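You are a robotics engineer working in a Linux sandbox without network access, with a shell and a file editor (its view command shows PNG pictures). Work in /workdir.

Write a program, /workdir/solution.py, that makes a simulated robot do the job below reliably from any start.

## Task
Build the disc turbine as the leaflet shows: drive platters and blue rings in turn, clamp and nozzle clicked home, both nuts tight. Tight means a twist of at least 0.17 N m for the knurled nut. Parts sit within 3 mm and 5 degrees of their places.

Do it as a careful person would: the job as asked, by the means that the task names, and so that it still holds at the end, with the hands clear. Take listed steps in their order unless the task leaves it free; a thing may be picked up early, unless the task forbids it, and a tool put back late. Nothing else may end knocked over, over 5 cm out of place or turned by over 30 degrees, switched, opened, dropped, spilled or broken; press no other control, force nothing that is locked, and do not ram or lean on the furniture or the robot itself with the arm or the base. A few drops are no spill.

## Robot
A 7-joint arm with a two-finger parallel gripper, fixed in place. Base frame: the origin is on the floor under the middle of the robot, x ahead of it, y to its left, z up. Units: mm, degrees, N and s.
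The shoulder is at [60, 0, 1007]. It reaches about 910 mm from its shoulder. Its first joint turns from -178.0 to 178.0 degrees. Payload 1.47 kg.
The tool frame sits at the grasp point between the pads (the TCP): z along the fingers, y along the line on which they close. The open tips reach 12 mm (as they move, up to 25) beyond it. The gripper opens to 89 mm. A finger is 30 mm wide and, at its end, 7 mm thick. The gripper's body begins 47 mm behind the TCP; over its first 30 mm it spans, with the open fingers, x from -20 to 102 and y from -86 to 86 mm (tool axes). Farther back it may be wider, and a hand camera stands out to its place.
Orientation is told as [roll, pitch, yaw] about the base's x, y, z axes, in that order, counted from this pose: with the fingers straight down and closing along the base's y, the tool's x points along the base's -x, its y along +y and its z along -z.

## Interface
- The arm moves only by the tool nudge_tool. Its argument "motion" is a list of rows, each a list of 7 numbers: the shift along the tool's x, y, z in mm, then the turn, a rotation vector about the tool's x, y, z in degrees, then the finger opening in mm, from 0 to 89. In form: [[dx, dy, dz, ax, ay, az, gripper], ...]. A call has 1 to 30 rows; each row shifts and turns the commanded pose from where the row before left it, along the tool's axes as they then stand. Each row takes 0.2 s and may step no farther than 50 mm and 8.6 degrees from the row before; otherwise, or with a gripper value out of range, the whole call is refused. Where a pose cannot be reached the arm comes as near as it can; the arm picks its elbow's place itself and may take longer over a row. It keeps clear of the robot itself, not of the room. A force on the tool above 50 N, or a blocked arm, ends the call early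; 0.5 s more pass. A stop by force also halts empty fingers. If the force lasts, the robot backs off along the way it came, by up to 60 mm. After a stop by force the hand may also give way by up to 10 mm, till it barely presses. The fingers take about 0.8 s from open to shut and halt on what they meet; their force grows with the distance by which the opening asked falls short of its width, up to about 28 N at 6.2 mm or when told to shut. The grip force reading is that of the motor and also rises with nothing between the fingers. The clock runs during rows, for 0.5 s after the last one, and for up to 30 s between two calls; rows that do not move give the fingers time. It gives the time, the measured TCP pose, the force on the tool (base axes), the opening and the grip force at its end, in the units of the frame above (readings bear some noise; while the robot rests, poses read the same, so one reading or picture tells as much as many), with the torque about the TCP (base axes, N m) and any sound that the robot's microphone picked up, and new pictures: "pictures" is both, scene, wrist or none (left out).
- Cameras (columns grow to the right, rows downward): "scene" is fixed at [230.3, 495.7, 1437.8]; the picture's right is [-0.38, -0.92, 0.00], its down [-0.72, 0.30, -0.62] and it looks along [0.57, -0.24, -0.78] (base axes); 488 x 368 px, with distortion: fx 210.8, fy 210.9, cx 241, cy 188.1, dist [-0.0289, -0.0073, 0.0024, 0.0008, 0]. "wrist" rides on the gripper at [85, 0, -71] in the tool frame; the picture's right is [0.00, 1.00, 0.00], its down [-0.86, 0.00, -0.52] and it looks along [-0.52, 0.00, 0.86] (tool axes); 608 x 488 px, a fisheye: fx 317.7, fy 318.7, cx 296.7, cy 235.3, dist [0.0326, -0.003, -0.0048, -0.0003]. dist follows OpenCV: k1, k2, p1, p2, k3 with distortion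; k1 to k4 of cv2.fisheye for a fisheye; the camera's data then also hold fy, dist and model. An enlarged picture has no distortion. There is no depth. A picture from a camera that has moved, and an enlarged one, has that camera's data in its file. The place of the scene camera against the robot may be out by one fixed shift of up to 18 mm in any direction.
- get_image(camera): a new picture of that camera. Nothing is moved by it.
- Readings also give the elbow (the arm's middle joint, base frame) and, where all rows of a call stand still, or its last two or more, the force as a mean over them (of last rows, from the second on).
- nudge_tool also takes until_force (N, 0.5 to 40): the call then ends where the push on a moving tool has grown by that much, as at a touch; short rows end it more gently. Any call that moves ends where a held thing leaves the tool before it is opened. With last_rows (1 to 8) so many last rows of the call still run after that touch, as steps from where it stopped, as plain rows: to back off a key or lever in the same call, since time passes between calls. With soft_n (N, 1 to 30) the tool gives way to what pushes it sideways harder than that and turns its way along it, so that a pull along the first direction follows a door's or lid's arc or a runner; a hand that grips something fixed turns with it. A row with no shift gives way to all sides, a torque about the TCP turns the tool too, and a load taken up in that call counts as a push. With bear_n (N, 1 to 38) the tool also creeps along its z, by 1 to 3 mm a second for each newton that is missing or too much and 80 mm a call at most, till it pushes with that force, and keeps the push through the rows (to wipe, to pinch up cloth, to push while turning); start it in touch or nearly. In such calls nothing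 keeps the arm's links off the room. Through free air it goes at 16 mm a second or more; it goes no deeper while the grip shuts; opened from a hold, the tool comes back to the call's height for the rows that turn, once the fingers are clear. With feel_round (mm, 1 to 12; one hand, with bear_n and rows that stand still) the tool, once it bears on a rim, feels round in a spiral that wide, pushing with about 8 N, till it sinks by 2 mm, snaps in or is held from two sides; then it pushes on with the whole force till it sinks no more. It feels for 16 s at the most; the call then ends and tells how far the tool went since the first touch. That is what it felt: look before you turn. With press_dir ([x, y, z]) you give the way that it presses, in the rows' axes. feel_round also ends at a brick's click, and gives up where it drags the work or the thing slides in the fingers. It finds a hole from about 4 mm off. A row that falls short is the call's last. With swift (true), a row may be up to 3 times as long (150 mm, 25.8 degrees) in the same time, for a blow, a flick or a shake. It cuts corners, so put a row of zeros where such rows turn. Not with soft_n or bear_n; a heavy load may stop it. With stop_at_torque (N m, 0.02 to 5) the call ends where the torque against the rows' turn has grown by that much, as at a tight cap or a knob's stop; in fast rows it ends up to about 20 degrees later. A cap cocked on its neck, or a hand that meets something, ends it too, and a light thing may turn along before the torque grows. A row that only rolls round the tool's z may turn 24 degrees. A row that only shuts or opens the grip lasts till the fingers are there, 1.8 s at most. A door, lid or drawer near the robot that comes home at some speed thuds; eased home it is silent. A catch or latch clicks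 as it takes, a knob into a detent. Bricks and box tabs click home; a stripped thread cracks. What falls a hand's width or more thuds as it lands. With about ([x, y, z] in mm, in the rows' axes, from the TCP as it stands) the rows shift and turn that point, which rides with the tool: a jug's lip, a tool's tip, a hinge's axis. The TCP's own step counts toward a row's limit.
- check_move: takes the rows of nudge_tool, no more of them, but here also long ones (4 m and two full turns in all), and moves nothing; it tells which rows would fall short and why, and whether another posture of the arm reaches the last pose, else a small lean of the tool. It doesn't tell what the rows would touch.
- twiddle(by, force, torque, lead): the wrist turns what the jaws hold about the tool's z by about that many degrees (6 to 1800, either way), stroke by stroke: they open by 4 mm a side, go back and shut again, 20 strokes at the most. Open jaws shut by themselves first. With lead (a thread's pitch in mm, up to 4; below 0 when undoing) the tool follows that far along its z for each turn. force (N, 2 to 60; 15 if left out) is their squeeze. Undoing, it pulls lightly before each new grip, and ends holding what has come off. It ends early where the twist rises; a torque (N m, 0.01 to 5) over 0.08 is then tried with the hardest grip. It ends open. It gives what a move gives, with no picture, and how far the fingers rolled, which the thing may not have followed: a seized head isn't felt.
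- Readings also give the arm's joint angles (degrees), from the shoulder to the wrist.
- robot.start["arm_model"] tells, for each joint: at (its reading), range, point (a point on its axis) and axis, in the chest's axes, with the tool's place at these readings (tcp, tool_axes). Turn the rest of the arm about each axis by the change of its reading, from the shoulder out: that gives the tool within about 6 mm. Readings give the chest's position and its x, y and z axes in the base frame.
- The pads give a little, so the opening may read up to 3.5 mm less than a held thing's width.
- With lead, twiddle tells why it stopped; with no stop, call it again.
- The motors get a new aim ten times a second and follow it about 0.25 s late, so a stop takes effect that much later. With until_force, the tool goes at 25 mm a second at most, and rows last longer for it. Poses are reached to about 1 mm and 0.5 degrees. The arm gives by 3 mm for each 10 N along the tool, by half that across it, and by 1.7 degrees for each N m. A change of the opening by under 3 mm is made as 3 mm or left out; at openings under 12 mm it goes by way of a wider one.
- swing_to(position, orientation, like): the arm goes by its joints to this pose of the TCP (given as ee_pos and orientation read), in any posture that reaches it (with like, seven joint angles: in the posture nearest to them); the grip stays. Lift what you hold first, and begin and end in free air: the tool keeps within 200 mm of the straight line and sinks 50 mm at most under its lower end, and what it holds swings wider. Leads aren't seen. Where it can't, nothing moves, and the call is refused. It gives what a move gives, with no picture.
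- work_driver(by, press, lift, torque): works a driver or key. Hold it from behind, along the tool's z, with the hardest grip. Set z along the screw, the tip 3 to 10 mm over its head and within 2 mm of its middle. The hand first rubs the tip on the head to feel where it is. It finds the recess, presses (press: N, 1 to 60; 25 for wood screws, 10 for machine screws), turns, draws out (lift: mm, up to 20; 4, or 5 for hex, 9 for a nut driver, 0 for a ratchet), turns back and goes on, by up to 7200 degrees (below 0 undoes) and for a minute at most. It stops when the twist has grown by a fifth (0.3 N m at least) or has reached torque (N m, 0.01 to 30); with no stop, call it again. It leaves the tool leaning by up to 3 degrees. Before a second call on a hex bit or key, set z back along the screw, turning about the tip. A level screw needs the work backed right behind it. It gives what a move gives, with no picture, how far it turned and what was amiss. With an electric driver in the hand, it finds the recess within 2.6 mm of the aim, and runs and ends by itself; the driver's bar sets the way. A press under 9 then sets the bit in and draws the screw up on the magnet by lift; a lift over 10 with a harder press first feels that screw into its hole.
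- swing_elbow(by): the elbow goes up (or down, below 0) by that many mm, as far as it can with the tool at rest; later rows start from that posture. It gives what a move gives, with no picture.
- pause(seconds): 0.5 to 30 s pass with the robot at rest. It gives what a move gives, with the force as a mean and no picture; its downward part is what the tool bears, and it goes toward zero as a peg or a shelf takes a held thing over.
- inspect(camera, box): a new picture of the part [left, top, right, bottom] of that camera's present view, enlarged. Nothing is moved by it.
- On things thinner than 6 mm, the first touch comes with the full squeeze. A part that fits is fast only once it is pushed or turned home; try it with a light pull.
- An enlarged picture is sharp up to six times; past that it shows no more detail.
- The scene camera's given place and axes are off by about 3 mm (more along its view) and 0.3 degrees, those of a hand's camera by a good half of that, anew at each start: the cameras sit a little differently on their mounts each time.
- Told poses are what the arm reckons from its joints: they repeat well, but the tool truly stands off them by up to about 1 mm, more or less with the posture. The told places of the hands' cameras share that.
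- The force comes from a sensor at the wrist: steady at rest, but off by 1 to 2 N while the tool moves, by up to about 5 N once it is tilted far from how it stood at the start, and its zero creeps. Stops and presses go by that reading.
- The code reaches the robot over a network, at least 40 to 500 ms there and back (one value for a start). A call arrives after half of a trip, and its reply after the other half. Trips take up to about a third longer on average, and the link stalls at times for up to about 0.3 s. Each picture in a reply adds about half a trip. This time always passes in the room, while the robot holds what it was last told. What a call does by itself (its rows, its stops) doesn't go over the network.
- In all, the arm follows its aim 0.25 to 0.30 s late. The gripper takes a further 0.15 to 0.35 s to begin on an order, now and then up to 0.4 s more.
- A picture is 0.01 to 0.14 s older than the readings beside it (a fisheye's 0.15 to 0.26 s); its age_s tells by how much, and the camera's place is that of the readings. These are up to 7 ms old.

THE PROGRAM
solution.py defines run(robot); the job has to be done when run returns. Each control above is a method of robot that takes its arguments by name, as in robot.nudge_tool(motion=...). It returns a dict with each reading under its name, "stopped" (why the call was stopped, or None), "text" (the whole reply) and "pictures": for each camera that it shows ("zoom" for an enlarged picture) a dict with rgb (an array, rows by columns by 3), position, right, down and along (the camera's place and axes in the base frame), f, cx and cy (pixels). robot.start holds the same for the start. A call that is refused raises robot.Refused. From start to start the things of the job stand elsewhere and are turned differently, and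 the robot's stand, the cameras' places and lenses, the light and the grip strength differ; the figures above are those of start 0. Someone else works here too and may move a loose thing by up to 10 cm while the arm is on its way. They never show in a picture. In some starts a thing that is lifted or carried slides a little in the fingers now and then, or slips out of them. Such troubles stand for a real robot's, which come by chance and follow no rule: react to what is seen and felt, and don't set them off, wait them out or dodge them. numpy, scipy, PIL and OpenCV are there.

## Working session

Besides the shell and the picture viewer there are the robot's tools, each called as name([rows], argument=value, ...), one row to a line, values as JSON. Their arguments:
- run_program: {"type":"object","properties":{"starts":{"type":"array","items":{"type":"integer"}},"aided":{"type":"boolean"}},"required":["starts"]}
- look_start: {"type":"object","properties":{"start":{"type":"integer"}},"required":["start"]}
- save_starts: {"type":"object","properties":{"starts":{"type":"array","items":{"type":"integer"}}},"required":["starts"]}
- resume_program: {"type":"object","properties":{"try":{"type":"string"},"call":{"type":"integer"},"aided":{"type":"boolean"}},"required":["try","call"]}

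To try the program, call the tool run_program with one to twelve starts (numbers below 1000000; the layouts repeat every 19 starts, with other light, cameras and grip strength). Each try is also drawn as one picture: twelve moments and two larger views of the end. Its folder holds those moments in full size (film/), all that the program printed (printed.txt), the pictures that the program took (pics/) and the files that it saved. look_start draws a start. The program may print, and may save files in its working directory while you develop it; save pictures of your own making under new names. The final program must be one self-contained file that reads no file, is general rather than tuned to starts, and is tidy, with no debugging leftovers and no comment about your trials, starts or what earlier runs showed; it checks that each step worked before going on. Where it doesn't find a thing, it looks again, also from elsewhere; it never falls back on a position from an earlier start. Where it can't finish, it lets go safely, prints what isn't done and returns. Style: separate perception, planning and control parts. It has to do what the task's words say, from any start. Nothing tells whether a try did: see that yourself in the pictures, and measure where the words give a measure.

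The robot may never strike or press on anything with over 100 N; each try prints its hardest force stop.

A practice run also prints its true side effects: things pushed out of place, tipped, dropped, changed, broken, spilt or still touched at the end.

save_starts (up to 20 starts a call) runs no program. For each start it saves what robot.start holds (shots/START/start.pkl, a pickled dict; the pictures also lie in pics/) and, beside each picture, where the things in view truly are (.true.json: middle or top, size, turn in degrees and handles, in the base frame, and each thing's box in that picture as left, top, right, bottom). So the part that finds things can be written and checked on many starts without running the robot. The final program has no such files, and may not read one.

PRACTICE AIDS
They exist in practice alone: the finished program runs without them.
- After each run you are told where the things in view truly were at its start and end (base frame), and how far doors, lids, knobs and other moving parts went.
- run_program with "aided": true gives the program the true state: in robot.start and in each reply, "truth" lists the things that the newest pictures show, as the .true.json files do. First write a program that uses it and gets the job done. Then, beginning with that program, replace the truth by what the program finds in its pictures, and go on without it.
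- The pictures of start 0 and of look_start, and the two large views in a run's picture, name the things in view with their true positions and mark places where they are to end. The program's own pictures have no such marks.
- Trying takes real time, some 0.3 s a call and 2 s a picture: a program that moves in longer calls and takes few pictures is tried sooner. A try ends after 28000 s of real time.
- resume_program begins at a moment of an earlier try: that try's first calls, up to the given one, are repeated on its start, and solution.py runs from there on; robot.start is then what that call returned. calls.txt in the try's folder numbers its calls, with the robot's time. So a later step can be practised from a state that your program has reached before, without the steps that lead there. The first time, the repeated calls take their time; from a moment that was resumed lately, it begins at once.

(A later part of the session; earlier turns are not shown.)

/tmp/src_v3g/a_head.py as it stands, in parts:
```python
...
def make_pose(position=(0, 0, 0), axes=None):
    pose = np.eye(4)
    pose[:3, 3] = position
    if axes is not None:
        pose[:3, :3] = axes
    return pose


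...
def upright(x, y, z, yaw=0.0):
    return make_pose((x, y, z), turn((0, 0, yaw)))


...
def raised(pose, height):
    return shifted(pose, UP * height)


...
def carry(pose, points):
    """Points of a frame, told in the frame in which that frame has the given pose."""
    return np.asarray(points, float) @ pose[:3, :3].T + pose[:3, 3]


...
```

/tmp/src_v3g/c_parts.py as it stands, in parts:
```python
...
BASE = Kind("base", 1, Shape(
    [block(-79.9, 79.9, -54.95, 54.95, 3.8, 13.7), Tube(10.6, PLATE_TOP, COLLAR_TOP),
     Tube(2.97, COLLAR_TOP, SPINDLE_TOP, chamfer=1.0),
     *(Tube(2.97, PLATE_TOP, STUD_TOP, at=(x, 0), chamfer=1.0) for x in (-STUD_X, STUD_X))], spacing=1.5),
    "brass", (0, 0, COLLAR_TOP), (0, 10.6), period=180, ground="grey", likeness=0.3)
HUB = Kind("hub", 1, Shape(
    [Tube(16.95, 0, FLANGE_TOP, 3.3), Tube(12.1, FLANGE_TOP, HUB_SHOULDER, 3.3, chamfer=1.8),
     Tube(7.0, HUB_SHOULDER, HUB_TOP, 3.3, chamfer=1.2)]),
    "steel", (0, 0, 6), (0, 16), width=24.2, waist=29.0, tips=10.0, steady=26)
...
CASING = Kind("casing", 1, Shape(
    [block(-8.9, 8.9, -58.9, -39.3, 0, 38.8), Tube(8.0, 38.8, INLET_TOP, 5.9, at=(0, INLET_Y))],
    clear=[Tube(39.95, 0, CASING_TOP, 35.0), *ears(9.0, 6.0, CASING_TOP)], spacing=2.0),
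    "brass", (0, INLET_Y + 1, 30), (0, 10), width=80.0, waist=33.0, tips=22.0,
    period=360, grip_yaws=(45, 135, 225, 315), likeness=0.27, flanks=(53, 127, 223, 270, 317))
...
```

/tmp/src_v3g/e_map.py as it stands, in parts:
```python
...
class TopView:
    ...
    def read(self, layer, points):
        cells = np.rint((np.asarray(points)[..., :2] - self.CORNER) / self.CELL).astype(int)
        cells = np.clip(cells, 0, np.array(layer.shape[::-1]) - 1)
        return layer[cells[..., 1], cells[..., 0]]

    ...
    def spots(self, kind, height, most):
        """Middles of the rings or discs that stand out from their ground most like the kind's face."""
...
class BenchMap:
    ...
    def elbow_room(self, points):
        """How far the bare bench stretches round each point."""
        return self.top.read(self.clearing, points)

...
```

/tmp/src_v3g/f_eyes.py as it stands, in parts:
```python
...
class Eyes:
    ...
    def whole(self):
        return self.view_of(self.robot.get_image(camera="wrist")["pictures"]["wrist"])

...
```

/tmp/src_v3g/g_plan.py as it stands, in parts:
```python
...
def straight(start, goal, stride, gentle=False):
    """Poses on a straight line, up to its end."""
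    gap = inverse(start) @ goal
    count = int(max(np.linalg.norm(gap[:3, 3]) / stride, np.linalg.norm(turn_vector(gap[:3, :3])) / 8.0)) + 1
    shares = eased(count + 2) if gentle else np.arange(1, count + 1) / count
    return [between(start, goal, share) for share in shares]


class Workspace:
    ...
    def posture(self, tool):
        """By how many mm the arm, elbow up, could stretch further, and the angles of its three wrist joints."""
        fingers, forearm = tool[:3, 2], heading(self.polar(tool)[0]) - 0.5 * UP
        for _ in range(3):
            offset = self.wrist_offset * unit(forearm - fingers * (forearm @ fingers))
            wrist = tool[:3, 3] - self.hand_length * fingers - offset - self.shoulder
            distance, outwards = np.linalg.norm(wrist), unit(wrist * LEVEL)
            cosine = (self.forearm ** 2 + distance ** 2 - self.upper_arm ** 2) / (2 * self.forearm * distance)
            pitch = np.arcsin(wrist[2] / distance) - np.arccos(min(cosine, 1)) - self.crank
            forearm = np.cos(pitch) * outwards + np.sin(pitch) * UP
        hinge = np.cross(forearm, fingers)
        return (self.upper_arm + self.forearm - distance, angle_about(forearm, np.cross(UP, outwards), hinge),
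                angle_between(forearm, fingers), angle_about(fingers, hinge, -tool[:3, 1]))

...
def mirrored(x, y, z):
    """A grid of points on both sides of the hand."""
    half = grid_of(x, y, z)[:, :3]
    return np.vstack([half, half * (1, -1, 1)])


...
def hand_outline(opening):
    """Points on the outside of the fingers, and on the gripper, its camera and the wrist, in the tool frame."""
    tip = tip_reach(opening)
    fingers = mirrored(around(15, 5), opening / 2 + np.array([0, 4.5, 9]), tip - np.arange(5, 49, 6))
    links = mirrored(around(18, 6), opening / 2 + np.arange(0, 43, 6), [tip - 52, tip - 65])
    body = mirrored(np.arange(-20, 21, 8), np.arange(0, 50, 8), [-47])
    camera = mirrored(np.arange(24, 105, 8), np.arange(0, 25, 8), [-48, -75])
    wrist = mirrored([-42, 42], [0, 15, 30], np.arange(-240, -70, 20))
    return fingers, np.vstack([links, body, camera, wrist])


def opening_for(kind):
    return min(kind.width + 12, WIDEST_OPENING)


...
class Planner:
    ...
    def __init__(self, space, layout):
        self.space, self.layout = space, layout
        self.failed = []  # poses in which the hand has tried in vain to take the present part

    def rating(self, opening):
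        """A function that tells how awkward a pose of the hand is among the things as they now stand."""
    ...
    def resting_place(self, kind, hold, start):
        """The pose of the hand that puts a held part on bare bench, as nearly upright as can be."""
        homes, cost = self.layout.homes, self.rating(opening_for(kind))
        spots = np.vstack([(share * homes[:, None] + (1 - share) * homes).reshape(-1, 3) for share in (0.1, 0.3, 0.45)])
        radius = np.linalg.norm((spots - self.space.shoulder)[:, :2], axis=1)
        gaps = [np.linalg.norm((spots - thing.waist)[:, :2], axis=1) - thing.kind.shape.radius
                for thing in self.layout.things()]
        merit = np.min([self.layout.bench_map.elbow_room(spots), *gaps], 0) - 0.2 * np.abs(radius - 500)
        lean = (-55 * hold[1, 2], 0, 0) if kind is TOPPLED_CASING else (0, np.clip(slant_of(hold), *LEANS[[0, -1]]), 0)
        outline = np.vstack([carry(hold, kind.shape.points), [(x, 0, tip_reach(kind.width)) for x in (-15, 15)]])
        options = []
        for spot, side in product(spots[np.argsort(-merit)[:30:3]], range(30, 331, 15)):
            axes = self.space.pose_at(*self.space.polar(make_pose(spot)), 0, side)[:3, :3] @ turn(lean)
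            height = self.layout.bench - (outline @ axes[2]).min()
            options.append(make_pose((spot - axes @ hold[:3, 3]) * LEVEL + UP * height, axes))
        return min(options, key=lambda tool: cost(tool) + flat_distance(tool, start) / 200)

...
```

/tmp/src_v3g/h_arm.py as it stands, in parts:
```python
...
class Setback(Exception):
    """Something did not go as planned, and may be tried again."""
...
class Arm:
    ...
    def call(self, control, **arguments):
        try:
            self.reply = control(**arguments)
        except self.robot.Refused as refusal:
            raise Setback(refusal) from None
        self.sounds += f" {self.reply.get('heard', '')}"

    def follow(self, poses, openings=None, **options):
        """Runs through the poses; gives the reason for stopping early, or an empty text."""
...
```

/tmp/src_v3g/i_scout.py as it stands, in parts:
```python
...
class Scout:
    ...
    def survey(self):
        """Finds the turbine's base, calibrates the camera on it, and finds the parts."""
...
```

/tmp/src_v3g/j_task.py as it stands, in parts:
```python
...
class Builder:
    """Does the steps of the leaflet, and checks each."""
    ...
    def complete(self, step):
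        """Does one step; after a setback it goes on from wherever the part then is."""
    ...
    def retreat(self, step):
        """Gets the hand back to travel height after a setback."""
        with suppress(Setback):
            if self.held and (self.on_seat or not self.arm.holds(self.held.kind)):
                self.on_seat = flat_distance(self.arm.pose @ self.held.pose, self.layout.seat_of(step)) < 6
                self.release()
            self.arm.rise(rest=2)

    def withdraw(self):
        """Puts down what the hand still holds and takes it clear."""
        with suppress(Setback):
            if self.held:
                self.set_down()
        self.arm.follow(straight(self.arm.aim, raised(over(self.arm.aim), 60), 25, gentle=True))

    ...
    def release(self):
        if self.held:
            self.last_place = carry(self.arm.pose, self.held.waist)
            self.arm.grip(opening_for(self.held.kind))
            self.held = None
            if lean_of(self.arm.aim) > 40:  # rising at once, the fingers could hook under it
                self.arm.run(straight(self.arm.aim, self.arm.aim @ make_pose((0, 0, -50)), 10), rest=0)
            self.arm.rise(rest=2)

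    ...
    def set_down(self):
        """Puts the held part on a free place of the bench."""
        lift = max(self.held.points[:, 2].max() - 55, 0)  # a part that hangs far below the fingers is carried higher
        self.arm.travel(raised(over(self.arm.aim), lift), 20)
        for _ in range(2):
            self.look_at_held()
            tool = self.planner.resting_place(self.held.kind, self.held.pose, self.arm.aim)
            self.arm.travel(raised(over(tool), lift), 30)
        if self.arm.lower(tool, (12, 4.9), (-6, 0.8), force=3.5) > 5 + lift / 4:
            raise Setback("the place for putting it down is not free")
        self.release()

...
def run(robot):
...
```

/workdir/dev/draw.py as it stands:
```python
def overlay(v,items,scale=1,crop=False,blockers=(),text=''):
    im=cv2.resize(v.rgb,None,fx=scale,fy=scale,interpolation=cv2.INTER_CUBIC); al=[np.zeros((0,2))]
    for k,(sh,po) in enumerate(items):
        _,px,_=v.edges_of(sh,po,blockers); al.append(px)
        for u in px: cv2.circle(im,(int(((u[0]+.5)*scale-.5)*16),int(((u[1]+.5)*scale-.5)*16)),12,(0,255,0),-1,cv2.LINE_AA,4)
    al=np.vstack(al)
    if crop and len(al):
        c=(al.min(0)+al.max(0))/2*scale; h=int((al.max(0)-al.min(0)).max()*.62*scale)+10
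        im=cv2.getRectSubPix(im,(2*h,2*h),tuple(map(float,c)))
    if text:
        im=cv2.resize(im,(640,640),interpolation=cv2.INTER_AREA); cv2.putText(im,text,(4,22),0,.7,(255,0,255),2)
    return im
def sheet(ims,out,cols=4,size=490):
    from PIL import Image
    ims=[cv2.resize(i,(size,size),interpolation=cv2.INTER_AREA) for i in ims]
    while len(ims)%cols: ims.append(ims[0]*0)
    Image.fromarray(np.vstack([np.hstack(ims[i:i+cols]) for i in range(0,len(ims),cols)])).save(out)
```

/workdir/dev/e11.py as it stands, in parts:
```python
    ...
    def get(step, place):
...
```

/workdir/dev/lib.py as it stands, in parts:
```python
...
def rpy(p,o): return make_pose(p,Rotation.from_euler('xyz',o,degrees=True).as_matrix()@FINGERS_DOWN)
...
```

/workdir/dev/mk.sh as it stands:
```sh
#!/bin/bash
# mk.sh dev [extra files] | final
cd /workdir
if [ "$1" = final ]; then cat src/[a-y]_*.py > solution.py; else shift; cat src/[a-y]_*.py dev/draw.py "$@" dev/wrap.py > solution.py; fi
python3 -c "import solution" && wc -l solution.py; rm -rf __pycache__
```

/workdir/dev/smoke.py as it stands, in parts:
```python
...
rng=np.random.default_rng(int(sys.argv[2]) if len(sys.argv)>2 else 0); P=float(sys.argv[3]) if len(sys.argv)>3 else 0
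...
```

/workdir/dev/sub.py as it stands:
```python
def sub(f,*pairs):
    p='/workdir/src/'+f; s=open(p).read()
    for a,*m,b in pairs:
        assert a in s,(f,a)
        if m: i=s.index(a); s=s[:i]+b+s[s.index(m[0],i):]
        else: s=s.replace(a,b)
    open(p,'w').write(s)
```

```bash
cd /workdir && python3 - <<'EOF'
exec(open('/workdir/dev/sub.py').read())
sub('g_plan.py',('''    wrist = mirrored([-42, 42], [0, 15, 30], np.arange(-240, -70, 20))
    return fingers, np.vstack([links, body, camera, wrist])''','''    back = mirrored([-26], np.arange(0, 50, 8), [-58, -69])
    wrist = mirrored([-42, 42], np.arange(0, 41, 8), np.arange(-240, -70, 10))
    return fingers, np.vstack([links, body, camera, back, wrist])'''),
('''        self.failed = []  # poses in which the hand has tried in vain to take the present part
''','''        self.failed = []   # poses in which the hand has tried in vain to take the present part
        self.blocked = []  # poses on the way to which it met something when it put a part down
'''),
('''        merit = np.min([self.layout.bench_map.elbow_room(spots), *gaps], 0) - 0.2 * np.abs(radius - 500)
''','''        gaps += [np.linalg.norm(spots[:, :2] - tool[:2, 3], axis=1) - 30 for tool in self.blocked]
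        merit = np.min([self.layout.bench_map.elbow_room(spots), *gaps], 0) - 0.2 * np.abs(radius - 500)
'''))
sub('j_task.py',('''            raise Setback("the place for putting it down is not free")''','''            self.planner.blocked.append(tool)
            raise Setback("the place for putting it down is not free")'''),
('''        with suppress(Setback):
            if self.held:
                self.set_down()
        self.arm.follow(''','''        for _ in range(3):
            with suppress(Setback):
                if self.held:
                    self.set_down()
        self.arm.follow('''),
('''self.arm.run(straight(self.arm.aim, self.arm.aim @ make_pose((0, 0, -50)), 10), rest=0)''','''self.arm.follow(straight(self.arm.aim, self.arm.aim @ make_pose((0, 0, -50)), 10))'''))
EOF
python3 - <<'EOF'
exec(open('/workdir/dev/lib.py').read())
tool=rpy([533.0,110.0,803.5],[0.3,59.8,71.1]); base=upright(527,218,740,-47)
tree=cKDTree(carry(base,BASE.shape.skin))
for dz in (0,-10,-20,-38): print(dz,[tree.query(carry(raised(tool,dz),p))[0].min().round(1) for p in hand_outline(45)])
EOF
cat dev/e8.py; cat src/a_head.py; W=170 dev/log.sh 027_start315 "platter 2" "== ring 2" | head -60
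```

```text
0 [np.float64(40.2), np.float64(2.2)]
-10 [np.float64(32.5), np.float64(4.0)]
-20 [np.float64(24.2), np.float64(0.9)]
-38 [np.float64(9.3), np.float64(1.5)]


_full = run
def run(robot):
    global ARCS, ATTEMPTS
    import os
    s = int(os.getcwd().split('start')[-1]); rng = np.random.default_rng(s)
    if s >= 100: return _full(robot)
    ARCS, ATTEMPTS = ARCS[:2], 8
    b = Builder(robot); a = b.arm
    names = [['hub', 'platter 1', 'ring 1', 'platter 2', 'ring 2', 'clamp'], ['casing', 'nozzle', 'cover', 'nut 1', 'nut 2']][s % 2]
    b.scout.survey()
    state = {'n': None}
    follow = a.follow
    def dropping(poses, openings=None, **o):
        if state['n'] is not None and b.held and len(poses) > 3:
            state['n'] -= 1
            if state['n'] < 0:
                state['n'] = None
                k = int(rng.integers(3, min(len(poses), 12 if o else 25)))
                follow(poses[:k + 2], ([a.opening] * (k - 1) + [opening_for(b.held.kind)] * 3)[:len(poses)], **o)
                a.call(robot.pause, seconds=2); b.eyes.whole()
                print(f'drop: at {a.pose[:3,3].round()}')
                return 'dropped for the test'
        return follow(poses, openings, **o)
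    a.follow = dropping
    screw = b.screw_down
    def torque_test():
        global TIGHT_TWIST
        for TIGHT_TWIST in (0.28, 0.4, 0.6):
            print('torque:', TIGHT_TWIST); screw(); b.eyes.measure(b.layout.base, b.layout.things()[1:], 3)
    for st in [q for q in b.steps if q.name in names]:
        state['n'] = int(rng.choice([0, 1, 1, 2]))
        b.screw_down = torque_test if st.name == 'nut 2' and s % 4 == 1 else (lambda: None)
        if st.kind is NUT: b.check = lambda step, tolerance: b.layout.add_fitted(b.sight_on_seat(step))
        try: b.complete(st)
        except Defeat as e:
            print('defeat:', e)
            if st.kind in (HUB, CASING): break
            b.withdraw()

"""Builds the disc turbine of the leaflet with one arm and its wrist camera.

Order: hub, five platters with four rings between them, clamp, casing, nozzle, cover, two nuts.
Lengths are in mm, angles in degrees, forces in N. Poses are 4 x 4 matrices in the base frame.
"""
from collections import Counter
from contextlib import suppress
from dataclasses import dataclass, replace
from functools import cached_property, lru_cache
from itertools import product

import cv2
import numpy as np
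from scipy.spatial import cKDTree
from scipy.spatial.transform import Rotation

# ======================================================================================
# Geometry
# ======================================================================================

UP = np.array([0.0, 0.0, 1.0])
LEVEL = np.array([1.0, 1.0, 0.0])
FINGERS_DOWN = np.diag([-1.0, 1.0, -1.0])


def make_pose(position=(0, 0, 0), axes=None):
    pose = np.eye(4)
    pose[:3, 3] = position
    if axes is not None:
        pose[:3, :3] = axes
    return pose


def turn(vector):
    """Rotation matrix of a rotation vector given in degrees."""
    return Rotation.from_rotvec(np.asarray(vector, float), degrees=True).as_matrix()


def turn_vector(axes):
    return Rotation.from_matrix(axes).as_rotvec(degrees=True)


def upright(x, y, z, yaw=0.0):
    return make_pose((x, y, z), turn((0, 0, yaw)))


def shifted(pose, shift):
    return make_pose(pose[:3, 3] + shift, pose[:3, :3])


def raised(pose, height):
    return shifted(pose, UP * height)


def inverse(pose):
    return make_pose(-pose[:3, :3].T @ pose[:3, 3], pose[:3, :3].T)


def between(start, end, share):
    rotation = turn(share * turn_vector(end[:3, :3] @ start[:3, :3].T))
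    return make_pose(start[:3, 3] + share * (end[:3, 3] - start[:3, 3]), rotation @ start[:3, :3])


def nearest_on(way, pose):
    """The pose on the straight lines through some poses that lies nearest to another one."""
    def foot(start, end):
        line = end[:3, 3] - start[:3, 3]
        return between(start, end, np.clip((pose[:3, 3] - start[:3, 3]) @ line / (line @ line + 1e-9), 0, 1))

    return min(map(foot, way, way[1:]), key=lambda other: np.linalg.norm(other[:3, 3] - pose[:3, 3]))


def carry(pose, points):
    """Points of a frame, told in the frame in which that frame has the given pose."""
    return np.asarray(points, float) @ pose[:3, :3].T + pose[:3, 3]


def yaw_of(pose):
    return float(np.degrees(np.arctan2(pose[1, 0], pose[0, 0])))


def angle_between(a, b):
    return float(np.degrees(np.arccos(np.clip(unit(a) @ unit(b), -1, 1))))


def angle_about(axis, a, b):
    """The turn about an axis that brings a to b, both being square to it."""
    return float(np.degrees(np.arctan2(np.cross(a, b) @ axis, a @ b)))


def tilt_of(part):
    return angle_between(part[:3, 2], UP)


def lean_of(tool):
    return angle_between(tool[:3, 2], -UP)


def wrap(angle, period=360.0):
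    return (angle + period / 2) % period - period / 2


def heading(angle):
    return np.array([np.cos(np.radians(angle)), np.sin(np.radians(angle)), 0.0])


def unit(vectors):
    return vectors / (np.linalg.norm(vectors, axis=-1, keepdims=True) + 1e-12)


def flat_distance(a, b):
    return float(np.linalg.norm(a[:2, 3] - b[:2, 3]))


def around(span, step):
    return step * np.arange(-int(span / step), int(span / step) + 1)


def grid_of(*axes):
    """All combinations of the values given for shift x, y, z and turn x, y, z."""
    axes = (*axes, *[0.0] * (6 - len(axes)))
    return np.stack(np.meshgrid(*axes, indexing="ij"), -1).reshape(-1, 6).astype(float)


== platter 2
 grasps 48 cost 2.9 lean 0 side 330 0.2s
#79 {9} p=[330.5,323.5,880.2] o=[0.0,0.2,87.6] F=[0.3,-0.4,-0.4] T=[0.06,0.03,-0.03] w=76.8 
 fit platter score 0.88 at [330.6 323.85 760.79] yaw -0.0 tilt 0.0 change [ 0.56 -0.22 0.15 0. -0. -0. ]
#81 {20,uf: 6.0} p=[331.4,323.9,796.2] o=[0.0,0.2,87.6] F=[0.5,-0.7,-0.2] T=[0.1,0.07,-0.02] w=76.8 
 lower [ 0.8 0.1 19.6]
 fit platter score 0.83 at [330.73 323.53 760.96] yaw 0.0 tilt 0.0 change [ 0.13 -0.32 0.17 0. -0. 0.01]
#83 {8,uf: 6.0} p=[330.9,323.2,775.9] o=[0.0,0.2,87.6] F=[0.4,-0.5,-0.3] T=[0.07,0.05,-0.02] w=76.5 
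 lower [ 0.2 -0.3 -0.9]
#84 {1} p=[330.9,323.2,776.0] o=[0.0,0.2,87.6] F=[0.5,-0.6,0.1] T=[0.07,0.05,-0.02] w=64.6 
#85 {10} p=[330.9,322.8,878.8] o=[0.0,0.3,87.6] F=[0.4,-0.4,-0.6] T=[0.07,0.05,-0.02] w=64.6 
#86 {12} p=[507.0,238.9,879.5] o=[0.0,0.2,87.6] F=[0.4,-0.4,-0.5] T=[0.07,0.05,-0.01] w=64.6 
 fit platter score 0.81 at [507.17 239.37 864.11] yaw -0.1 tilt 0.8 change [-0.16 -0.14 0.35 0.79 -0.11 0.1 ]
 fit base score 0.79 at [506.53 239.23 739.58] yaw 129.9 tilt 0.0 change [-0.09 0.27 -0.06 0.01 0.01 0. ]
 fit base score 0.79 at [506.53 239.23 739.58] yaw 129.9 tilt 0.0 change [-0.09 0.27 -0.06 0.01 0.01 0. ]
#89 {30,uf: 6.0} p=[507.5,239.1,803.6] o=[0.5,0.2,87.6] F=[-0.1,-1.0,0.1] T=[0.1,0.05,-0.02] w=64.6 stopped in row 24: FORCE
 lower [ 0.9 -0.6 20.1]
#90 {4} p=[507.3,239.4,809.7] o=[0.5,0.1,87.6] F=[0.2,-0.5,-0.8] T=[0.07,0.01,-0.02] w=64.6 
 fit platter score 0.75 at [507.49 239.29 794.47] yaw -0.1 tilt 1.0 change [ 0.59 -0.17 -0.16 0.13 1.12 -0.02]
#92 {23,uf: 6.0} p=[507.4,239.5,802.6] o=[1.1,-0.7,87.2] F=[0.2,-0.3,-0.7] T=[0.04,0.01,-0.02] w=64.6 stopped in row 10: FORCE
 lower [ 0.9 -0.5 19.3]
#93 {4} p=[507.3,239.6,809.0] o=[1.1,-0.7,87.2] F=[0.3,-0.5,-0.7] T=[0.09,0.01,-0.02] w=64.6 
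 fit platter score 0.29 at [506.35 242.13 793.93] yaw -1.0 tilt 7.5 change [-2.49 1.1 -0.1 -0.16 7.42 0.66]
 fit platter score 0.73 at [506.82 239.94 793.83] yaw -1.5 tilt 14.9 change [-0.46 0.52 -0.01 -0.28 14.75 1.19]
#96 {25,uf: 6.0} p=[507.9,235.4,803.4] o=[0.5,-15.7,88.4] F=[-0.3,-0.9,0.5] T=[0.06,0.02,0.0] w=64.6 stopped in row 12: FORCE
 lower [ 0.6 -0.5 20.7]
#97 {4} p=[507.8,236.0,809.1] o=[0.4,-15.7,88.4] F=[0.5,-0.4,-0.3] T=[0.07,0.06,0.0] w=64.6 
 fit platter score 0.76 at [508.15 239.37 794.85] yaw -0.3 tilt 0.1 change [ 0.73 -0.56 -0.55 0. 0.14 -0.01]
#99 {24,uf: 6.0} p=[506.4,235.8,798.4] o=[0.5,-15.7,88.4] F=[-0.1,-2.0,0.2] T=[0.09,0.0,-0.01] w=64.6 stopped in row 12: FORCE
 lower [ 0.6 -1.4 16.1]
#100 {17,uf: 6.0} p=[506.3,235.9,798.4] o=[0.5,-15.7,88.4] F=[0.0,-1.7,0.1] T=[0.09,0.04,0.0] w=64.6 stopped in row 4: FORCE
 lower [ 0.5 -1.3 16.1]
#101 {1} p=[506.7,237.0,798.2] o=[0.5,-15.7,88.4] F=[0.3,-0.8,-0.2] T=[0.13,0.03,0.0] w=76.8 
#102 {8} p=[506.4,236.6,879.7] o=[0.5,-15.7,88.5] F=[0.6,-0.8,-0.2] T=[0.13,0.06,0.02] w=76.8 
#103 {7} p=[500.6,236.2,899.7] o=[0.0,0.1,93.3] F=[0.4,-0.7,-0.4] T=[0.1,0.04,-0.02] w=76.8 
 fit platter score 0.32 at [507.26 239.6 767.5 ] yaw 129.9 tilt 4.7 change [ 0.66 -0.56 -14.59 4.62 -0.83 -0.01]
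platter 2: it is not on its seat
#105 {5} p=[500.8,236.4,879.5] o=[0.1,0.1,93.2] F=[0.5,-0.6,-0.2] T=[0.1,0.06,-0.01] w=76.8 
#106 {5} p=[500.6,237.0,899.7] o=[0.0,0.1,93.2] F=[0.2,-0.4,-0.4] T=[0.07,0.02,-0.02] w=89.0 
#108 {30} p=[500.4,236.9,900.2] o=[0.0,-0.1,-39.2] F=[0.4,-0.5,-0.4] T=[0.08,0.04,-0.01] w=89.0 
#109 {3} p=[500.5,236.8,900.2] o=[0.0,-0.1,-36.6] F=[0.2,-0.4,-0.2] T=[0.08,0.01,-0.01] w=89.0 
 stray platter near [507. 240. 768.] score 0.77 mid [506.83 240.19 785.21] tilt 23 7s
 grasps 494 cost 11.9 lean 21 side 288 1.4s
#111 {12} p=[508.6,242.3,879.3] o=[-9.3,-19.6,-69.1] F=[0.4,-0.6,-0.4] T=[0.07,0.03,-0.04] w=76.8 
 fit platter score 0.80 at [506.81 239.67 784.49] yaw -155.7 tilt 23.4 change [ 0. -0.21 -0.01 -0.29 0.02 -0.14]
#113 {13,uf: 6.0} p=[508.7,242.9,833.1] o=[-9.5,-20.0,-68.9] F=[0.1,-0.7,-0.2] T=[0.1,0.01,-0.02] w=76.8 
 lower [ 0. 0.1 30.7]
 fit platter score 0.72 at [506.92 239.76 784.31] yaw -156.0 tilt 23.8 change [ 0.1 0.09 -0.18 -0.37 0.03 -0.2 ]
#115 {10,uf: 6.0} p=[509.3,243.0,801.9] o=[-9.5,-20.0,-69.4] F=[0.3,-0.4,-0.5] T=[0.02,0.02,-0.03] w=76.8 
 lower [ 0.5 -0. -0.3]
#116 {1} p=[508.4,242.6,801.8] o=[-9.6,-20.0,-69.4] F=[0.2,-0.6,-0.5] T=[0.02,0.05,-0.05] w=64.6 
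#117 {9} p=[508.7,242.6,879.4] o=[-9.7,-20.4,-69.3] F=[0.3,-0.4,-0.7] T=[0.01,0.02,-0.03] w=64.6 
#118 {8} p=[508.1,236.1,879.6] o=[0.1,1.9,-67.4] F=[0.3,-0.6,-0.6] T=[0.08,0.02,-0.02] w=64.6 
 fit platter score 0.76 at [506.95 239.91 861.9 ] yaw -148.9 tilt 1.4 change [-0.6 0.35 0.5 -1.11 -0.06 -1.41]
 fit base score 0.74 at [506.73 238.87 739.57] yaw 129.8 tilt 0.0 change [ 0.2 -0.37 -0.07 0. -0. -0.01]
 fit base score 0.74 at [506.73 238.87 739.57] yaw 129.8 tilt 0.0 change [ 0.2 -0.37 -0.07 0. -0. -0.01]
#121 {30,uf: 6.0} p=[508.4,235.9,787.9] o=[-1.4,2.0,-68.7] F=[0.5,-0.8,-0.3] T=[0.11,0.05,-0.03] w=64.6 
#122 {9,uf: 6.0} p=[508.4,236.1,785.5] o=[-1.4,2.0,-68.7] F=[0.4,-0.7,0.3] T=[0.06,0.08,-0.01] w=64.6 stopped in row 7: FORCE
 lower [ 0.1 0.1 -0.3]
#123 {1} p=[508.4,236.1,785.5] o=[-1.4,2.0,-68.7] F=[0.5,-0.5,-0.3] T=[0.07,0.06,-0.01] w=76.5 
```

```bash
cd /workdir && cat > dev/e12.py <<'EOF'


_full = run
def run(robot):
    global ARCS, ATTEMPTS
    import os
    s = int(os.environ.get('S9') or os.getcwd().split('start')[-1]); rng = np.random.default_rng(s)
    ARCS, ATTEMPTS = ARCS[:2], 8
    b = Builder(robot); a = b.arm
    names = ['hub', 'platter 1', 'ring 1', 'platter 2', 'clamp'] if s % 3 == 0 else ['casing', 'nozzle', 'cover']
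    b.scout.survey()
    state = {'n': None}; follow = a.follow
    def dropping(poses, openings=None, **o):
        if state['n'] and b.held and len(poses) > 3:
            state['n'] = None
            k = min(int(rng.integers(6, 9)), len(poses) - 1)
            follow(poses[:k + 2], ([a.opening] * (k - 1) + [opening_for(b.held.kind)] * 3)[:len(poses)], **o)
            a.call(robot.pause, seconds=2); b.eyes.whole()
            return 'dropped for the test'
        return follow(poses, openings, **o)
    a.follow = dropping
    for st in [q for q in b.steps if q.name in names]:
        state['n'] = True; b.steps = [st]
        try: b.complete(st)
        except Defeat as e:
            print('defeat:', e)
            if st.kind in (HUB, CASING): break
            b.withdraw()
EOF
dev/mk.sh dev dev/e12.py && S9=3 python3 dev/smoke.py 016_start47 1 2>&1 | grep -v "^#\|^  " | cut -c1-150 | tail -12
```

```text
2177 solution.py
== hub
hub: dropped for the test
== platter 1
platter 1: dropped for the test
== ring 1
ring 1: dropped for the test
== platter 2
platter 2: dropped for the test
== clamp
clamp: dropped for the test
```

run_program(starts=[20,21,22,23,24,25,26,27,28,29,30,32], aided=true)

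```text
start 20: the program ran to its end; ended at 384 s after 137 calls; force stops 0; side effects: none; picture: runs/029_start20/film.png
truly, at the start (base frame, mm): turbine base middle [586.0, 367.0, 779.0], turned 49.0 degrees; rotor hub middle [234.0, 397.0, 759.0], turned -80.0 degrees; drive platter middle [291.0, 490.0, 762.0], turned -45.0 degrees; spacer ring middle [518.0, 137.0, 760.0], turned -43.0 degrees; drive platter middle [386.0, 455.0, 762.0], turned -45.0 degrees; spacer ring middle [558.0, 180.0, 760.0], turned -43.0 degrees; drive platter middle [351.0, 551.0, 762.0], turned -45.0 degrees; spacer ring middle [598.0, 222.0, 760.0], turned -43.0 degrees; drive platter middle [447.0, 516.0, 762.0], turned -45.0 degrees; spacer ring middle [638.0, 264.0, 760.0], turned -43.0 degrees; drive platter middle [412.0, 612.0, 762.0], turned -45.0 degrees; turbine casing middle [635.0, 63.0, 762.0], turned -149.0 degrees; turbine cover middle [794.0, 195.0, 751.0], turned 38.0 degrees; platter clamp middle [412.0, 244.0, 745.0], turned 79.0 degrees; air nozzle middle [459.0, 292.0, 756.0], turned -71.0 degrees; knurled nut middle [508.0, 235.0, 750.0], turned 133.0 degrees
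truly, at the end (base frame, mm): turbine base middle [586.0, 367.0, 779.0], turned 49.0 degrees; rotor hub middle [234.0, 397.0, 759.0], turned -80.0 degrees; drive platter middle [291.0, 490.0, 762.0], turned -45.0 degrees; spacer ring middle [518.0, 137.0, 760.0], turned -43.0 degrees; drive platter middle [386.0, 455.0, 762.0], turned -45.0 degrees; spacer ring middle [558.0, 180.0, 760.0], turned -43.0 degrees; drive platter middle [351.0, 551.0, 762.0], turned -45.0 degrees; spacer ring middle [598.0, 222.0, 760.0], turned -43.0 degrees; drive platter middle [447.0, 516.0, 762.0], turned -45.0 degrees; spacer ring middle [638.0, 264.0, 760.0], turned -43.0 degrees; drive platter middle [412.0, 612.0, 762.0], turned -45.0 degrees; turbine casing middle [579.0, 374.0, 777.0], turned -131.0 degrees; turbine cover middle [586.0, 367.0, 811.0], turned 49.0 degrees; platter clamp middle [412.0, 244.0, 745.0], turned 79.0 degrees; air nozzle middle [548.0, 401.0, 807.0], turned -131.0 degrees; knurled nut middle [508.0, 235.0, 750.0], turned 133.0 degrees
=[78, 41, -57, 98, 59, 52, 114] mean force: [0.03, -0.03, 0.16]
#136 r3 nudge_tool {'motion': 12} t=384.1 p=[584.7, 367.0, 899.9] o=[0.0, 0.1, 99.9] F=[-0.2, -0.1, 0.1] T=[0.04, -0.01, 0.0] w=42.0 g=0.0 J=[69, 50, -54, 74, 40, 76, 95] mean force: [0.01, -0.04, 0.19]
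#137 r2 inspect
       truth turbine cover [586, 367, 811, 0] y49.0
     fit cover score 0.74 at [585.53 367.4  799.2 ] yaw 48.5 tilt 0.3 change [  0.08   0.13 -14.44   0.21   0.13  -0.01]
   error [ 0.05  0.17 -0.44] 0.3
                                                                                                                                                                                                                                                                                                                                                                                                                                                                                                                                                                                                                                                                                                                                                                                                                                                                                                                                                                                                                                                                                                                                                                                                                                                                                                                                                                                                                                                                                                                                                                                                                                                                                                                                                                                                                                                                                                                                                                                                                                                                       real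 1077 calls 138

start 21: the program ran to its end; ended at 609 s after 251 calls; force stops 0; side effects: none; picture: runs/029_start21/film.png
truly, at the start (base frame, mm): turbine base middle [465.0, 284.0, 779.0], turned -53.0 degrees; rotor hub middle [234.0, 310.0, 759.0], turned -70.0 degrees; drive platter middle [278.0, 440.0, 762.0], turned -44.0 degrees; spacer ring middle [499.0, 119.0, 760.0], turned -45.0 degrees; drive platter middle [374.0, 407.0, 762.0], turned -44.0 degrees; spacer ring middle [540.0, 161.0, 760.0], turned -45.0 degrees; drive platter middle [338.0, 502.0, 762.0], turned -44.0 degrees; spacer ring middle [581.0, 202.0, 760.0], turned -45.0 degrees; drive platter middle [434.0, 469.0, 762.0], turned -44.0 degrees; spacer ring middle [622.0, 243.0, 760.0], turned -45.0 degrees; drive platter middle [398.0, 564.0, 762.0], turned -44.0 degrees; turbine casing middle [606.0, 40.0, 762.0], turned 144.0 degrees; turbine cover middle [740.0, 227.0, 751.0], turned 53.0 degrees; platter clamp middle [424.0, 168.0, 745.0], turned 143.0 degrees; air nozzle middle [340.0, 283.0, 756.0], turned -135.0 degrees; knurled nut middle [557.0, 405.0, 750.0], turned -108.0 degrees
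truly, at the end (base frame, mm): turbine base middle [465.0, 284.0, 779.0], turned -53.0 degrees; rotor hub middle [465.0, 284.0, 778.0], turned -157.0 degrees; drive platter middle [465.0, 284.0, 764.0], turned -98.0 degrees; spacer ring middle [466.0, 284.0, 767.0], turned -42.0 degrees; drive platter middle [465.0, 285.0, 770.0], turned -40.0 degrees; spacer ring middle [540.0, 161.0, 760.0], turned -45.0 degrees; drive platter middle [338.0, 502.0, 762.0], turned -44.0 degrees; spacer ring middle [581.0, 202.0, 760.0], turned -45.0 degrees; drive platter middle [434.0, 469.0, 762.0], turned -44.0 degrees; spacer ring middle [622.0, 243.0, 760.0], turned -45.0 degrees; drive platter middle [398.0, 564.0, 762.0], turned -44.0 degrees; turbine casing middle [606.0, 40.0, 762.0], turned 144.0 degrees; turbine cover middle [740.0, 227.0, 751.0], turned 53.0 degrees; platter clamp middle [465.0, 284.0, 793.0], turned 148.0 degrees; air nozzle middle [340.0, 283.0, 756.0], turned -135.0 degrees; knurled nut middle [557.0, 405.0, 750.0], turned -108.0 degrees
80.7] o=[0.3, -0.2, -39.9] F=[0.1, 0.0, -0.3] T=[0.01, 0.02, 0.0] w=15.6 g=0.1 J=[90, 19, -58, 119, 20, 52, -119] 
#250 r1 nudge_tool {'motion': 1} t=608.6 p=[464.5, 285.3, 880.6] o=[0.3, -0.2, -39.9] F=[0.2, -0.1, -0.4] T=[0.02, 0.02, -0.01] w=44.4 g=0.0 J=[90, 19, -58, 119, 20, 53, -119] mean force: [0.25, -0.01, -0.32]
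#251 r2 inspect
     fit clamp score 0.90 at [465.72 284.43 787.76] yaw 127.3 tilt 0.2 change [-0.04 -0.24 -6.14 -0.18 -0.1  -0.  ]
   error [-0.03 -0.25  0.86] 0.2
                                                                                                                                                                                                                                                                                                                                                                                                                                                                                                                                                                                                                                                                                                                                                                                                                                                                                                                                                                                                                                                                                                                                                                                                                                                                                                                                                                                                                                                                                                                                                                                                                                                                                                                                                                                                                                                                                                                                                                                                                                                                       real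 1231 calls 252

start 22: the program ran to its end; ended at 3114 s after 789 calls; force stops 0; side effects: none; picture: runs/029_start22/film.png
truly, at the start (base frame, mm): turbine base middle [500.0, 368.0, 779.0], turned -45.0 degrees; rotor hub middle [132.0, 406.0, 759.0], turned -44.0 degrees; drive platter middle [194.0, 454.0, 762.0], turned -45.0 degrees; spacer ring middle [468.0, 136.0, 760.0], turned -43.0 degrees; drive platter middle [289.0, 420.0, 762.0], turned -45.0 degrees; spacer ring middle [507.0, 179.0, 760.0], turned -43.0 degrees; drive platter middle [255.0, 515.0, 762.0], turned -45.0 degrees; spacer ring middle [547.0, 221.0, 760.0], turned -43.0 degrees; drive platter middle [350.0, 481.0, 762.0], turned -45.0 degrees; spacer ring middle [587.0, 264.0, 760.0], turned -43.0 degrees; drive platter middle [315.0, 576.0, 762.0], turned -45.0 degrees; turbine casing middle [588.0, 85.0, 762.0], turned -122.0 degrees; turbine cover middle [715.0, 185.0, 751.0], turned 32.0 degrees; platter clamp middle [338.0, 305.0, 745.0], turned -27.0 degrees; air nozzle middle [678.0, 316.0, 756.0], turned 104.0 degrees; knurled nut middle [507.0, 529.0, 750.0], turned -112.0 degrees
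truly, at the end (base frame, mm): turbine base middle [500.0, 368.0, 779.0], turned -45.0 degrees; rotor hub middle [132.0, 406.0, 759.0], turned -44.0 degrees; drive platter middle [194.0, 454.0, 762.0], turned -45.0 degrees; spacer ring middle [468.0, 136.0, 760.0], turned -43.0 degrees; drive platter middle [289.0, 420.0, 762.0], turned -45.0 degrees; spacer ring middle [507.0, 179.0, 760.0], turned -43.0 degrees; drive platter middle [255.0, 515.0, 762.0], turned -45.0 degrees; spacer ring middle [547.0, 221.0, 760.0], turned -43.0 degrees; drive platter middle [350.0, 481.0, 762.0], turned -45.0 degrees; spacer ring middle [587.0, 264.0, 760.0], turned -43.0 degrees; drive platter middle [315.0, 576.0, 762.0], turned -45.0 degrees; turbine casing middle [492.0, 361.0, 777.0], turned -45.0 degrees; turbine cover middle [500.0, 368.0, 811.0], turned -45.0 degrees; platter clamp middle [338.0, 305.0, 745.0], turned -27.0 degrees; air nozzle middle [472.0, 218.0, 747.0], turned 45.0 degrees; knurled nut middle [507.0, 529.0, 750.0], turned -112.0 degrees
36, 28, 5, 102, -3, 50, -14] mean force: [-0.88, 1.69, 0.11]
#788 r2 nudge_tool {'motion': 6} t=3113.7 p=[497.2, 366.9, 880.4] o=[0.1, 0.1, -123.7] F=[-1.0, 1.5, 0.0] T=[-0.2, -0.16, 0.0] w=42.5 g=0.1 J=[35, 24, 5, 100, -3, 56, -14] mean force: [-0.96, 1.48, 0.12]
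#789 r2 inspect
       truth turbine cover [500, 368, 811, 0] y-45.0
     fit cover score 0.60 at [497.98 367.19 797.99] yaw 134.8 tilt 0.4 change [  0.25   0.37 -14.45  -0.24   0.27  -0.39]
   error [ 0.2   0.33 -0.45] 0.4
                                                                                                                                                                                                                                                                                                                                                                                                                                                                                                                                                                                                                                                                                                                                                                                                                                                                                                                                                                                                                                                                                                                                                                                                                                                                                                                                                                                                                                                                                                                                                                                                                                                                                                                                                                                                                                                                                                                                                                                                                                                                       real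 5239 calls 790

start 23: the program ran to its end; ended at 2924 s after 752 calls; force stops 0; side effects: none; picture: runs/029_start23/film.png
truly, at the start (base frame, mm): turbine base middle [524.0, 336.0, 779.0], turned -55.0 degrees; rotor hub middle [383.0, 229.0, 759.0], turned 50.0 degrees; drive platter middle [229.0, 416.0, 762.0], turned -47.0 degrees; spacer ring middle [522.0, 126.0, 760.0], turned -42.0 degrees; drive platter middle [323.0, 378.0, 762.0], turned -47.0 degrees; spacer ring middle [561.0, 169.0, 760.0], turned -42.0 degrees; drive platter middle [292.0, 475.0, 762.0], turned -47.0 degrees; spacer ring middle [600.0, 212.0, 760.0], turned -42.0 degrees; drive platter middle [386.0, 437.0, 762.0], turned -47.0 degrees; spacer ring middle [639.0, 255.0, 760.0], turned -42.0 degrees; drive platter middle [354.0, 534.0, 762.0], turned -47.0 degrees; turbine casing middle [590.0, 48.0, 762.0], turned -122.0 degrees; turbine cover middle [700.0, 140.0, 751.0], turned -53.0 degrees; platter clamp middle [454.0, 572.0, 745.0], turned -104.0 degrees; air nozzle middle [480.0, 190.0, 756.0], turned 159.0 degrees; knurled nut middle [444.0, 245.0, 750.0], turned -19.0 degrees
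truly, at the end (base frame, mm): turbine base middle [524.0, 336.0, 779.0], turned -55.0 degrees; rotor hub middle [383.0, 229.0, 759.0], turned 50.0 degrees; drive platter middle [229.0, 416.0, 762.0], turned -47.0 degrees; spacer ring middle [521.0, 127.0, 760.0], turned -43.0 degrees; drive platter middle [323.0, 378.0, 762.0], turned -47.0 degrees; spacer ring middle [560.0, 170.0, 760.0], turned -43.0 degrees; drive platter middle [292.0, 475.0, 762.0], turned -47.0 degrees; spacer ring middle [600.0, 213.0, 760.0], turned -42.0 degrees; drive platter middle [386.0, 437.0, 762.0], turned -47.0 degrees; spacer ring middle [639.0, 255.0, 760.0], turned -43.0 degrees; drive platter middle [354.0, 534.0, 762.0], turned -47.0 degrees; turbine casing middle [516.0, 330.0, 777.0], turned -55.0 degrees; turbine cover middle [524.0, 336.0, 811.0], turned -55.0 degrees; platter clamp middle [454.0, 572.0, 745.0], turned -104.0 degrees; air nozzle middle [590.0, 135.0, 747.0], turned -153.0 degrees; knurled nut middle [444.0, 245.0, 750.0], turned -19.0 degrees
 38, -47, 101, 33, 56, 124] mean force: [0.63, -0.35, -0.01]
#751 r2 nudge_tool {'motion': 6} t=2923.6 p=[523.9, 334.9, 879.5] o=[0.1, -0.1, 71.1] F=[0.7, -0.2, -0.1] T=[0.02, 0.1, 0.05] w=42.0 g=0.1 J=[76, 34, -50, 98, 29, 61, 126] mean force: [0.67, -0.3, -0.04]
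#752 r2 inspect
       truth turbine cover [524, 336, 811, 0] y-55.0
     fit cover score 0.71 at [523.58 335.24 799.08] yaw 125.2 tilt 0.1 change [ -0.02  -0.32 -14.36   0.06   0.08   0.03]
   error [-0.04 -0.31 -0.36] 0.1
                                                                                                                                                                                                                                                                                                                                                                                                                                                                                                                                                                                                                                                                                                                                                                                                                                                                                                                                                                                                                                                                                                                                                                                                                                                                                                                                                                                                                                                                                                                                                                                                                                                                                                                                                                                                                                                                                                                                                                                                                                                                       real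 4943 calls 753

start 24: the program ran to its end; ended at 603 s after 215 calls; force stops 0; side effects: none; picture: runs/029_start24/film.png
truly, at the start (base frame, mm): turbine base middle [467.0, 249.0, 779.0], turned -45.0 degrees; rotor hub middle [413.0, 137.0, 759.0], turned 133.0 degrees; drive platter middle [216.0, 338.0, 762.0], turned -47.0 degrees; spacer ring middle [499.0, 49.0, 760.0], turned -45.0 degrees; drive platter middle [310.0, 300.0, 762.0], turned -47.0 degrees; spacer ring middle [540.0, 90.0, 760.0], turned -45.0 degrees; drive platter middle [279.0, 397.0, 762.0], turned -47.0 degrees; spacer ring middle [581.0, 131.0, 760.0], turned -45.0 degrees; drive platter middle [373.0, 358.0, 762.0], turned -47.0 degrees; spacer ring middle [622.0, 172.0, 760.0], turned -45.0 degrees; drive platter middle [342.0, 455.0, 762.0], turned -47.0 degrees; turbine casing middle [607.0, 27.0, 762.0], turned 47.0 degrees; turbine cover middle [802.0, 177.0, 751.0], turned 77.0 degrees; platter clamp middle [555.0, -75.0, 745.0], turned -45.0 degrees; air nozzle middle [564.0, 368.0, 756.0], turned 81.0 degrees; knurled nut middle [407.0, 565.0, 750.0], turned -46.0 degrees
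truly, at the end (base frame, mm): turbine base middle [467.0, 249.0, 779.0], turned -45.0 degrees; rotor hub middle [467.0, 249.0, 778.0], turned 157.0 degrees; drive platter middle [467.0, 249.0, 764.0], turned -91.0 degrees; spacer ring middle [467.0, 249.0, 767.0], turned -22.0 degrees; drive platter middle [468.0, 250.0, 770.0], turned -51.0 degrees; spacer ring middle [539.0, 90.0, 760.0], turned -45.0 degrees; drive platter middle [279.0, 397.0, 762.0], turned -47.0 degrees; spacer ring middle [580.0, 131.0, 760.0], turned -45.0 degrees; drive platter middle [373.0, 358.0, 762.0], turned -47.0 degrees; spacer ring middle [621.0, 171.0, 760.0], turned -45.0 degrees; drive platter middle [342.0, 455.0, 762.0], turned -47.0 degrees; turbine casing middle [607.0, 27.0, 762.0], turned 47.0 degrees; turbine cover middle [802.0, 177.0, 751.0], turned 77.0 degrees; platter clamp middle [467.0, 249.0, 793.0], turned -8.0 degrees; air nozzle middle [564.0, 368.0, 756.0], turned 81.0 degrees; knurled nut middle [407.0, 565.0, 750.0], turned -46.0 degrees
7, 880.8] o=[-0.4, -0.2, 91.4] F=[-0.5, 0.3, 0.1] T=[-0.02, -0.05, 0.0] w=15.7 g=0.0 J=[48, 8, -17, 123, 3, 49, 118] 
#214 r1 nudge_tool {'motion': 1} t=602.4 p=[467.8, 249.7, 880.7] o=[-0.4, -0.2, 91.4] F=[-0.4, 0.4, 0.1] T=[-0.03, -0.04, -0.01] w=44.7 g=0.0 J=[48, 8, -17, 123, 3, 49, 118] mean force: [-0.38, 0.34, 0.06]
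#215 r2 inspect
     fit clamp score 0.91 at [466.98 249.83 787.69] yaw 134.7 tilt 0.3 change [-0.23 -0.13 -6.71  0.09  0.26 -0.  ]
   error [-0.25 -0.12  0.29] 0.3
                                                                                                                                                                                                                                                                                                                                                                                                                                                                                                                                                                                                                                                                                                                                                                                                                                                                                                                                                                                                                                                                                                                                                                                                                                                                                                                                                                                                                                                                                                                                                                                                                                                                                                                                                                                                                                                                                                                                                                                                                                                                       real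 1223 calls 216

start 25: the program ran to its end; ended at 482 s after 159 calls; force stops 0; side effects: none; picture: runs/029_start25/film.png
truly, at the start (base frame, mm): turbine base middle [408.0, 395.0, 779.0], turned -50.0 degrees; rotor hub middle [358.0, 297.0, 759.0], turned 142.0 degrees; drive platter middle [132.0, 477.0, 762.0], turned -45.0 degrees; spacer ring middle [361.0, 121.0, 760.0], turned -47.0 degrees; drive platter middle [227.0, 442.0, 762.0], turned -45.0 degrees; spacer ring middle [403.0, 161.0, 760.0], turned -47.0 degrees; drive platter middle [193.0, 537.0, 762.0], turned -45.0 degrees; spacer ring middle [445.0, 201.0, 760.0], turned -47.0 degrees; drive platter middle [288.0, 502.0, 762.0], turned -45.0 degrees; spacer ring middle [487.0, 241.0, 760.0], turned -47.0 degrees; drive platter middle [254.0, 598.0, 762.0], turned -45.0 degrees; turbine casing middle [500.0, 109.0, 762.0], turned -138.0 degrees; turbine cover middle [659.0, 244.0, 751.0], turned -19.0 degrees; platter clamp middle [484.0, 460.0, 745.0], turned 19.0 degrees; air nozzle middle [431.0, 544.0, 756.0], turned 8.0 degrees; knurled nut middle [419.0, 692.0, 750.0], turned -76.0 degrees
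truly, at the end (base frame, mm): turbine base middle [408.0, 395.0, 779.0], turned -50.0 degrees; rotor hub middle [358.0, 297.0, 759.0], turned 142.0 degrees; drive platter middle [132.0, 477.0, 762.0], turned -45.0 degrees; spacer ring middle [361.0, 121.0, 760.0], turned -47.0 degrees; drive platter middle [227.0, 442.0, 762.0], turned -45.0 degrees; spacer ring middle [403.0, 161.0, 760.0], turned -47.0 degrees; drive platter middle [193.0, 537.0, 762.0], turned -45.0 degrees; spacer ring middle [445.0, 201.0, 760.0], turned -47.0 degrees; drive platter middle [288.0, 502.0, 762.0], turned -45.0 degrees; spacer ring middle [487.0, 241.0, 760.0], turned -47.0 degrees; drive platter middle [254.0, 598.0, 762.0], turned -45.0 degrees; turbine casing middle [416.0, 401.0, 777.0], turned 130.0 degrees; turbine cover middle [408.0, 395.0, 811.0], turned -50.0 degrees; platter clamp middle [484.0, 460.0, 745.0], turned 19.0 degrees; air nozzle middle [448.0, 427.0, 807.0], turned 9.0 degrees; knurled nut middle [419.0, 692.0, 750.0], turned -76.0 degrees
 23, 30, 113, -15, 47, -78] mean force: [0.0, -0.13, -0.17]
#158 r2 nudge_tool {'motion': 6} t=481.9 p=[408.3, 394.8, 880.0] o=[0.0, 0.5, -43.7] F=[0.3, -0.4, -0.2] T=[0.05, 0.04, 0.0] w=42.5 g=0.2 J=[19, 19, 32, 111, -12, 53, -80] mean force: [0.24, -0.43, -0.18]
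#159 r2 inspect
       truth turbine cover [408, 395, 811, 0] y-50.0
     fit cover score 0.72 at [408.69 395.66 799.43] yaw 129.9 tilt 0.2 change [  0.32   0.6  -14.41  -0.1   -0.15   0.23]
   error [ 0.35  0.58 -0.41] 0.2
                                                                                                                                                                                                                                                                                                                                                                                                                                                                                                                                                                                                                                                                                                                                                                                                                                                                                                                                                                                                                                                                                                                                                                                                                                                                                                                                                                                                                                                                                                                                                                                                                                                                                                                                                                                                                                                                                                                                                                                                                                                                       real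 1368 calls 160

start 26: the program ran to its end; ended at 2090 s after 557 calls; force stops 0; side effects: none; picture: runs/029_start26/film.png
truly, at the start (base frame, mm): turbine base middle [465.0, 347.0, 779.0], turned -26.0 degrees; rotor hub middle [350.0, 591.0, 759.0], turned 170.0 degrees; drive platter middle [164.0, 392.0, 762.0], turned -41.0 degrees; spacer ring middle [428.0, 119.0, 760.0], turned -45.0 degrees; drive platter middle [261.0, 364.0, 762.0], turned -41.0 degrees; spacer ring middle [469.0, 161.0, 760.0], turned -45.0 degrees; drive platter middle [220.0, 457.0, 762.0], turned -41.0 degrees; spacer ring middle [510.0, 202.0, 760.0], turned -45.0 degrees; drive platter middle [318.0, 428.0, 762.0], turned -41.0 degrees; spacer ring middle [551.0, 243.0, 760.0], turned -45.0 degrees; drive platter middle [277.0, 521.0, 762.0], turned -41.0 degrees; turbine casing middle [513.0, 25.0, 762.0], turned -52.0 degrees; turbine cover middle [631.0, 141.0, 751.0], turned 136.0 degrees; platter clamp middle [386.0, 204.0, 745.0], turned -165.0 degrees; air nozzle middle [586.0, 81.0, 756.0], turned 122.0 degrees; knurled nut middle [273.0, 260.0, 750.0], turned 53.0 degrees
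truly, at the end (base frame, mm): turbine base middle [465.0, 347.0, 779.0], turned -26.0 degrees; rotor hub middle [350.0, 591.0, 759.0], turned 170.0 degrees; drive platter middle [164.0, 392.0, 762.0], turned -41.0 degrees; spacer ring middle [437.0, 121.0, 760.0], turned -44.0 degrees; drive platter middle [261.0, 364.0, 762.0], turned -41.0 degrees; spacer ring middle [476.0, 163.0, 760.0], turned -44.0 degrees; drive platter middle [220.0, 457.0, 762.0], turned -41.0 degrees; spacer ring middle [520.0, 199.0, 760.0], turned -38.0 degrees; drive platter middle [318.0, 428.0, 762.0], turned -41.0 degrees; spacer ring middle [558.0, 245.0, 760.0], turned -45.0 degrees; drive platter middle [277.0, 521.0, 762.0], turned -41.0 degrees; turbine casing middle [460.0, 337.0, 777.0], turned -26.0 degrees; turbine cover middle [465.0, 346.0, 811.0], turned 153.0 degrees; platter clamp middle [386.0, 204.0, 745.0], turned -165.0 degrees; air nozzle middle [441.0, 300.0, 807.0], turned -146.0 degrees; knurled nut middle [273.0, 260.0, 750.0], turned 53.0 degrees
J=[48, 22, -8, 112, 4, 47, 142] mean force: [0.99, 0.01, 0.97]
#556 r1 nudge_tool {'motion': 6} t=2089.9 p=[464.5, 345.6, 879.9] o=[0.0, 0.4, 75.7] F=[1.0, 0.1, 0.9] T=[-0.02, 0.11, -0.02] w=42.4 g=0.0 J=[48, 18, -8, 110, 3, 53, 143] mean force: [0.92, 0.04, 0.94]
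#557 r2 inspect
       truth turbine cover [465, 346, 811, 0] y153.0
     fit cover score 0.75 at [465.59 346.2  799.27] yaw 153.4 tilt 0.2 change [  0.75  -0.21 -14.47  -0.05  -0.17  -0.3 ]
   error [ 0.79 -0.22 -0.47] 0.2
                                                                                                                                                                                                                                                                                                                                                                                                                                                                                                                                                                                                                                                                                                                                                                                                                                                                                                                                                                                                                                                                                                                                                                                                                                                                                                                                                                                                                                                                                                                                                                                                                                                                                                                                                                                                                                                                                                                                                                                                                                                                       real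 3888 calls 558

start 27: the program ran to its end; ended at 602 s after 239 calls; force stops 0; side effects: none; picture: runs/029_start27/film.png
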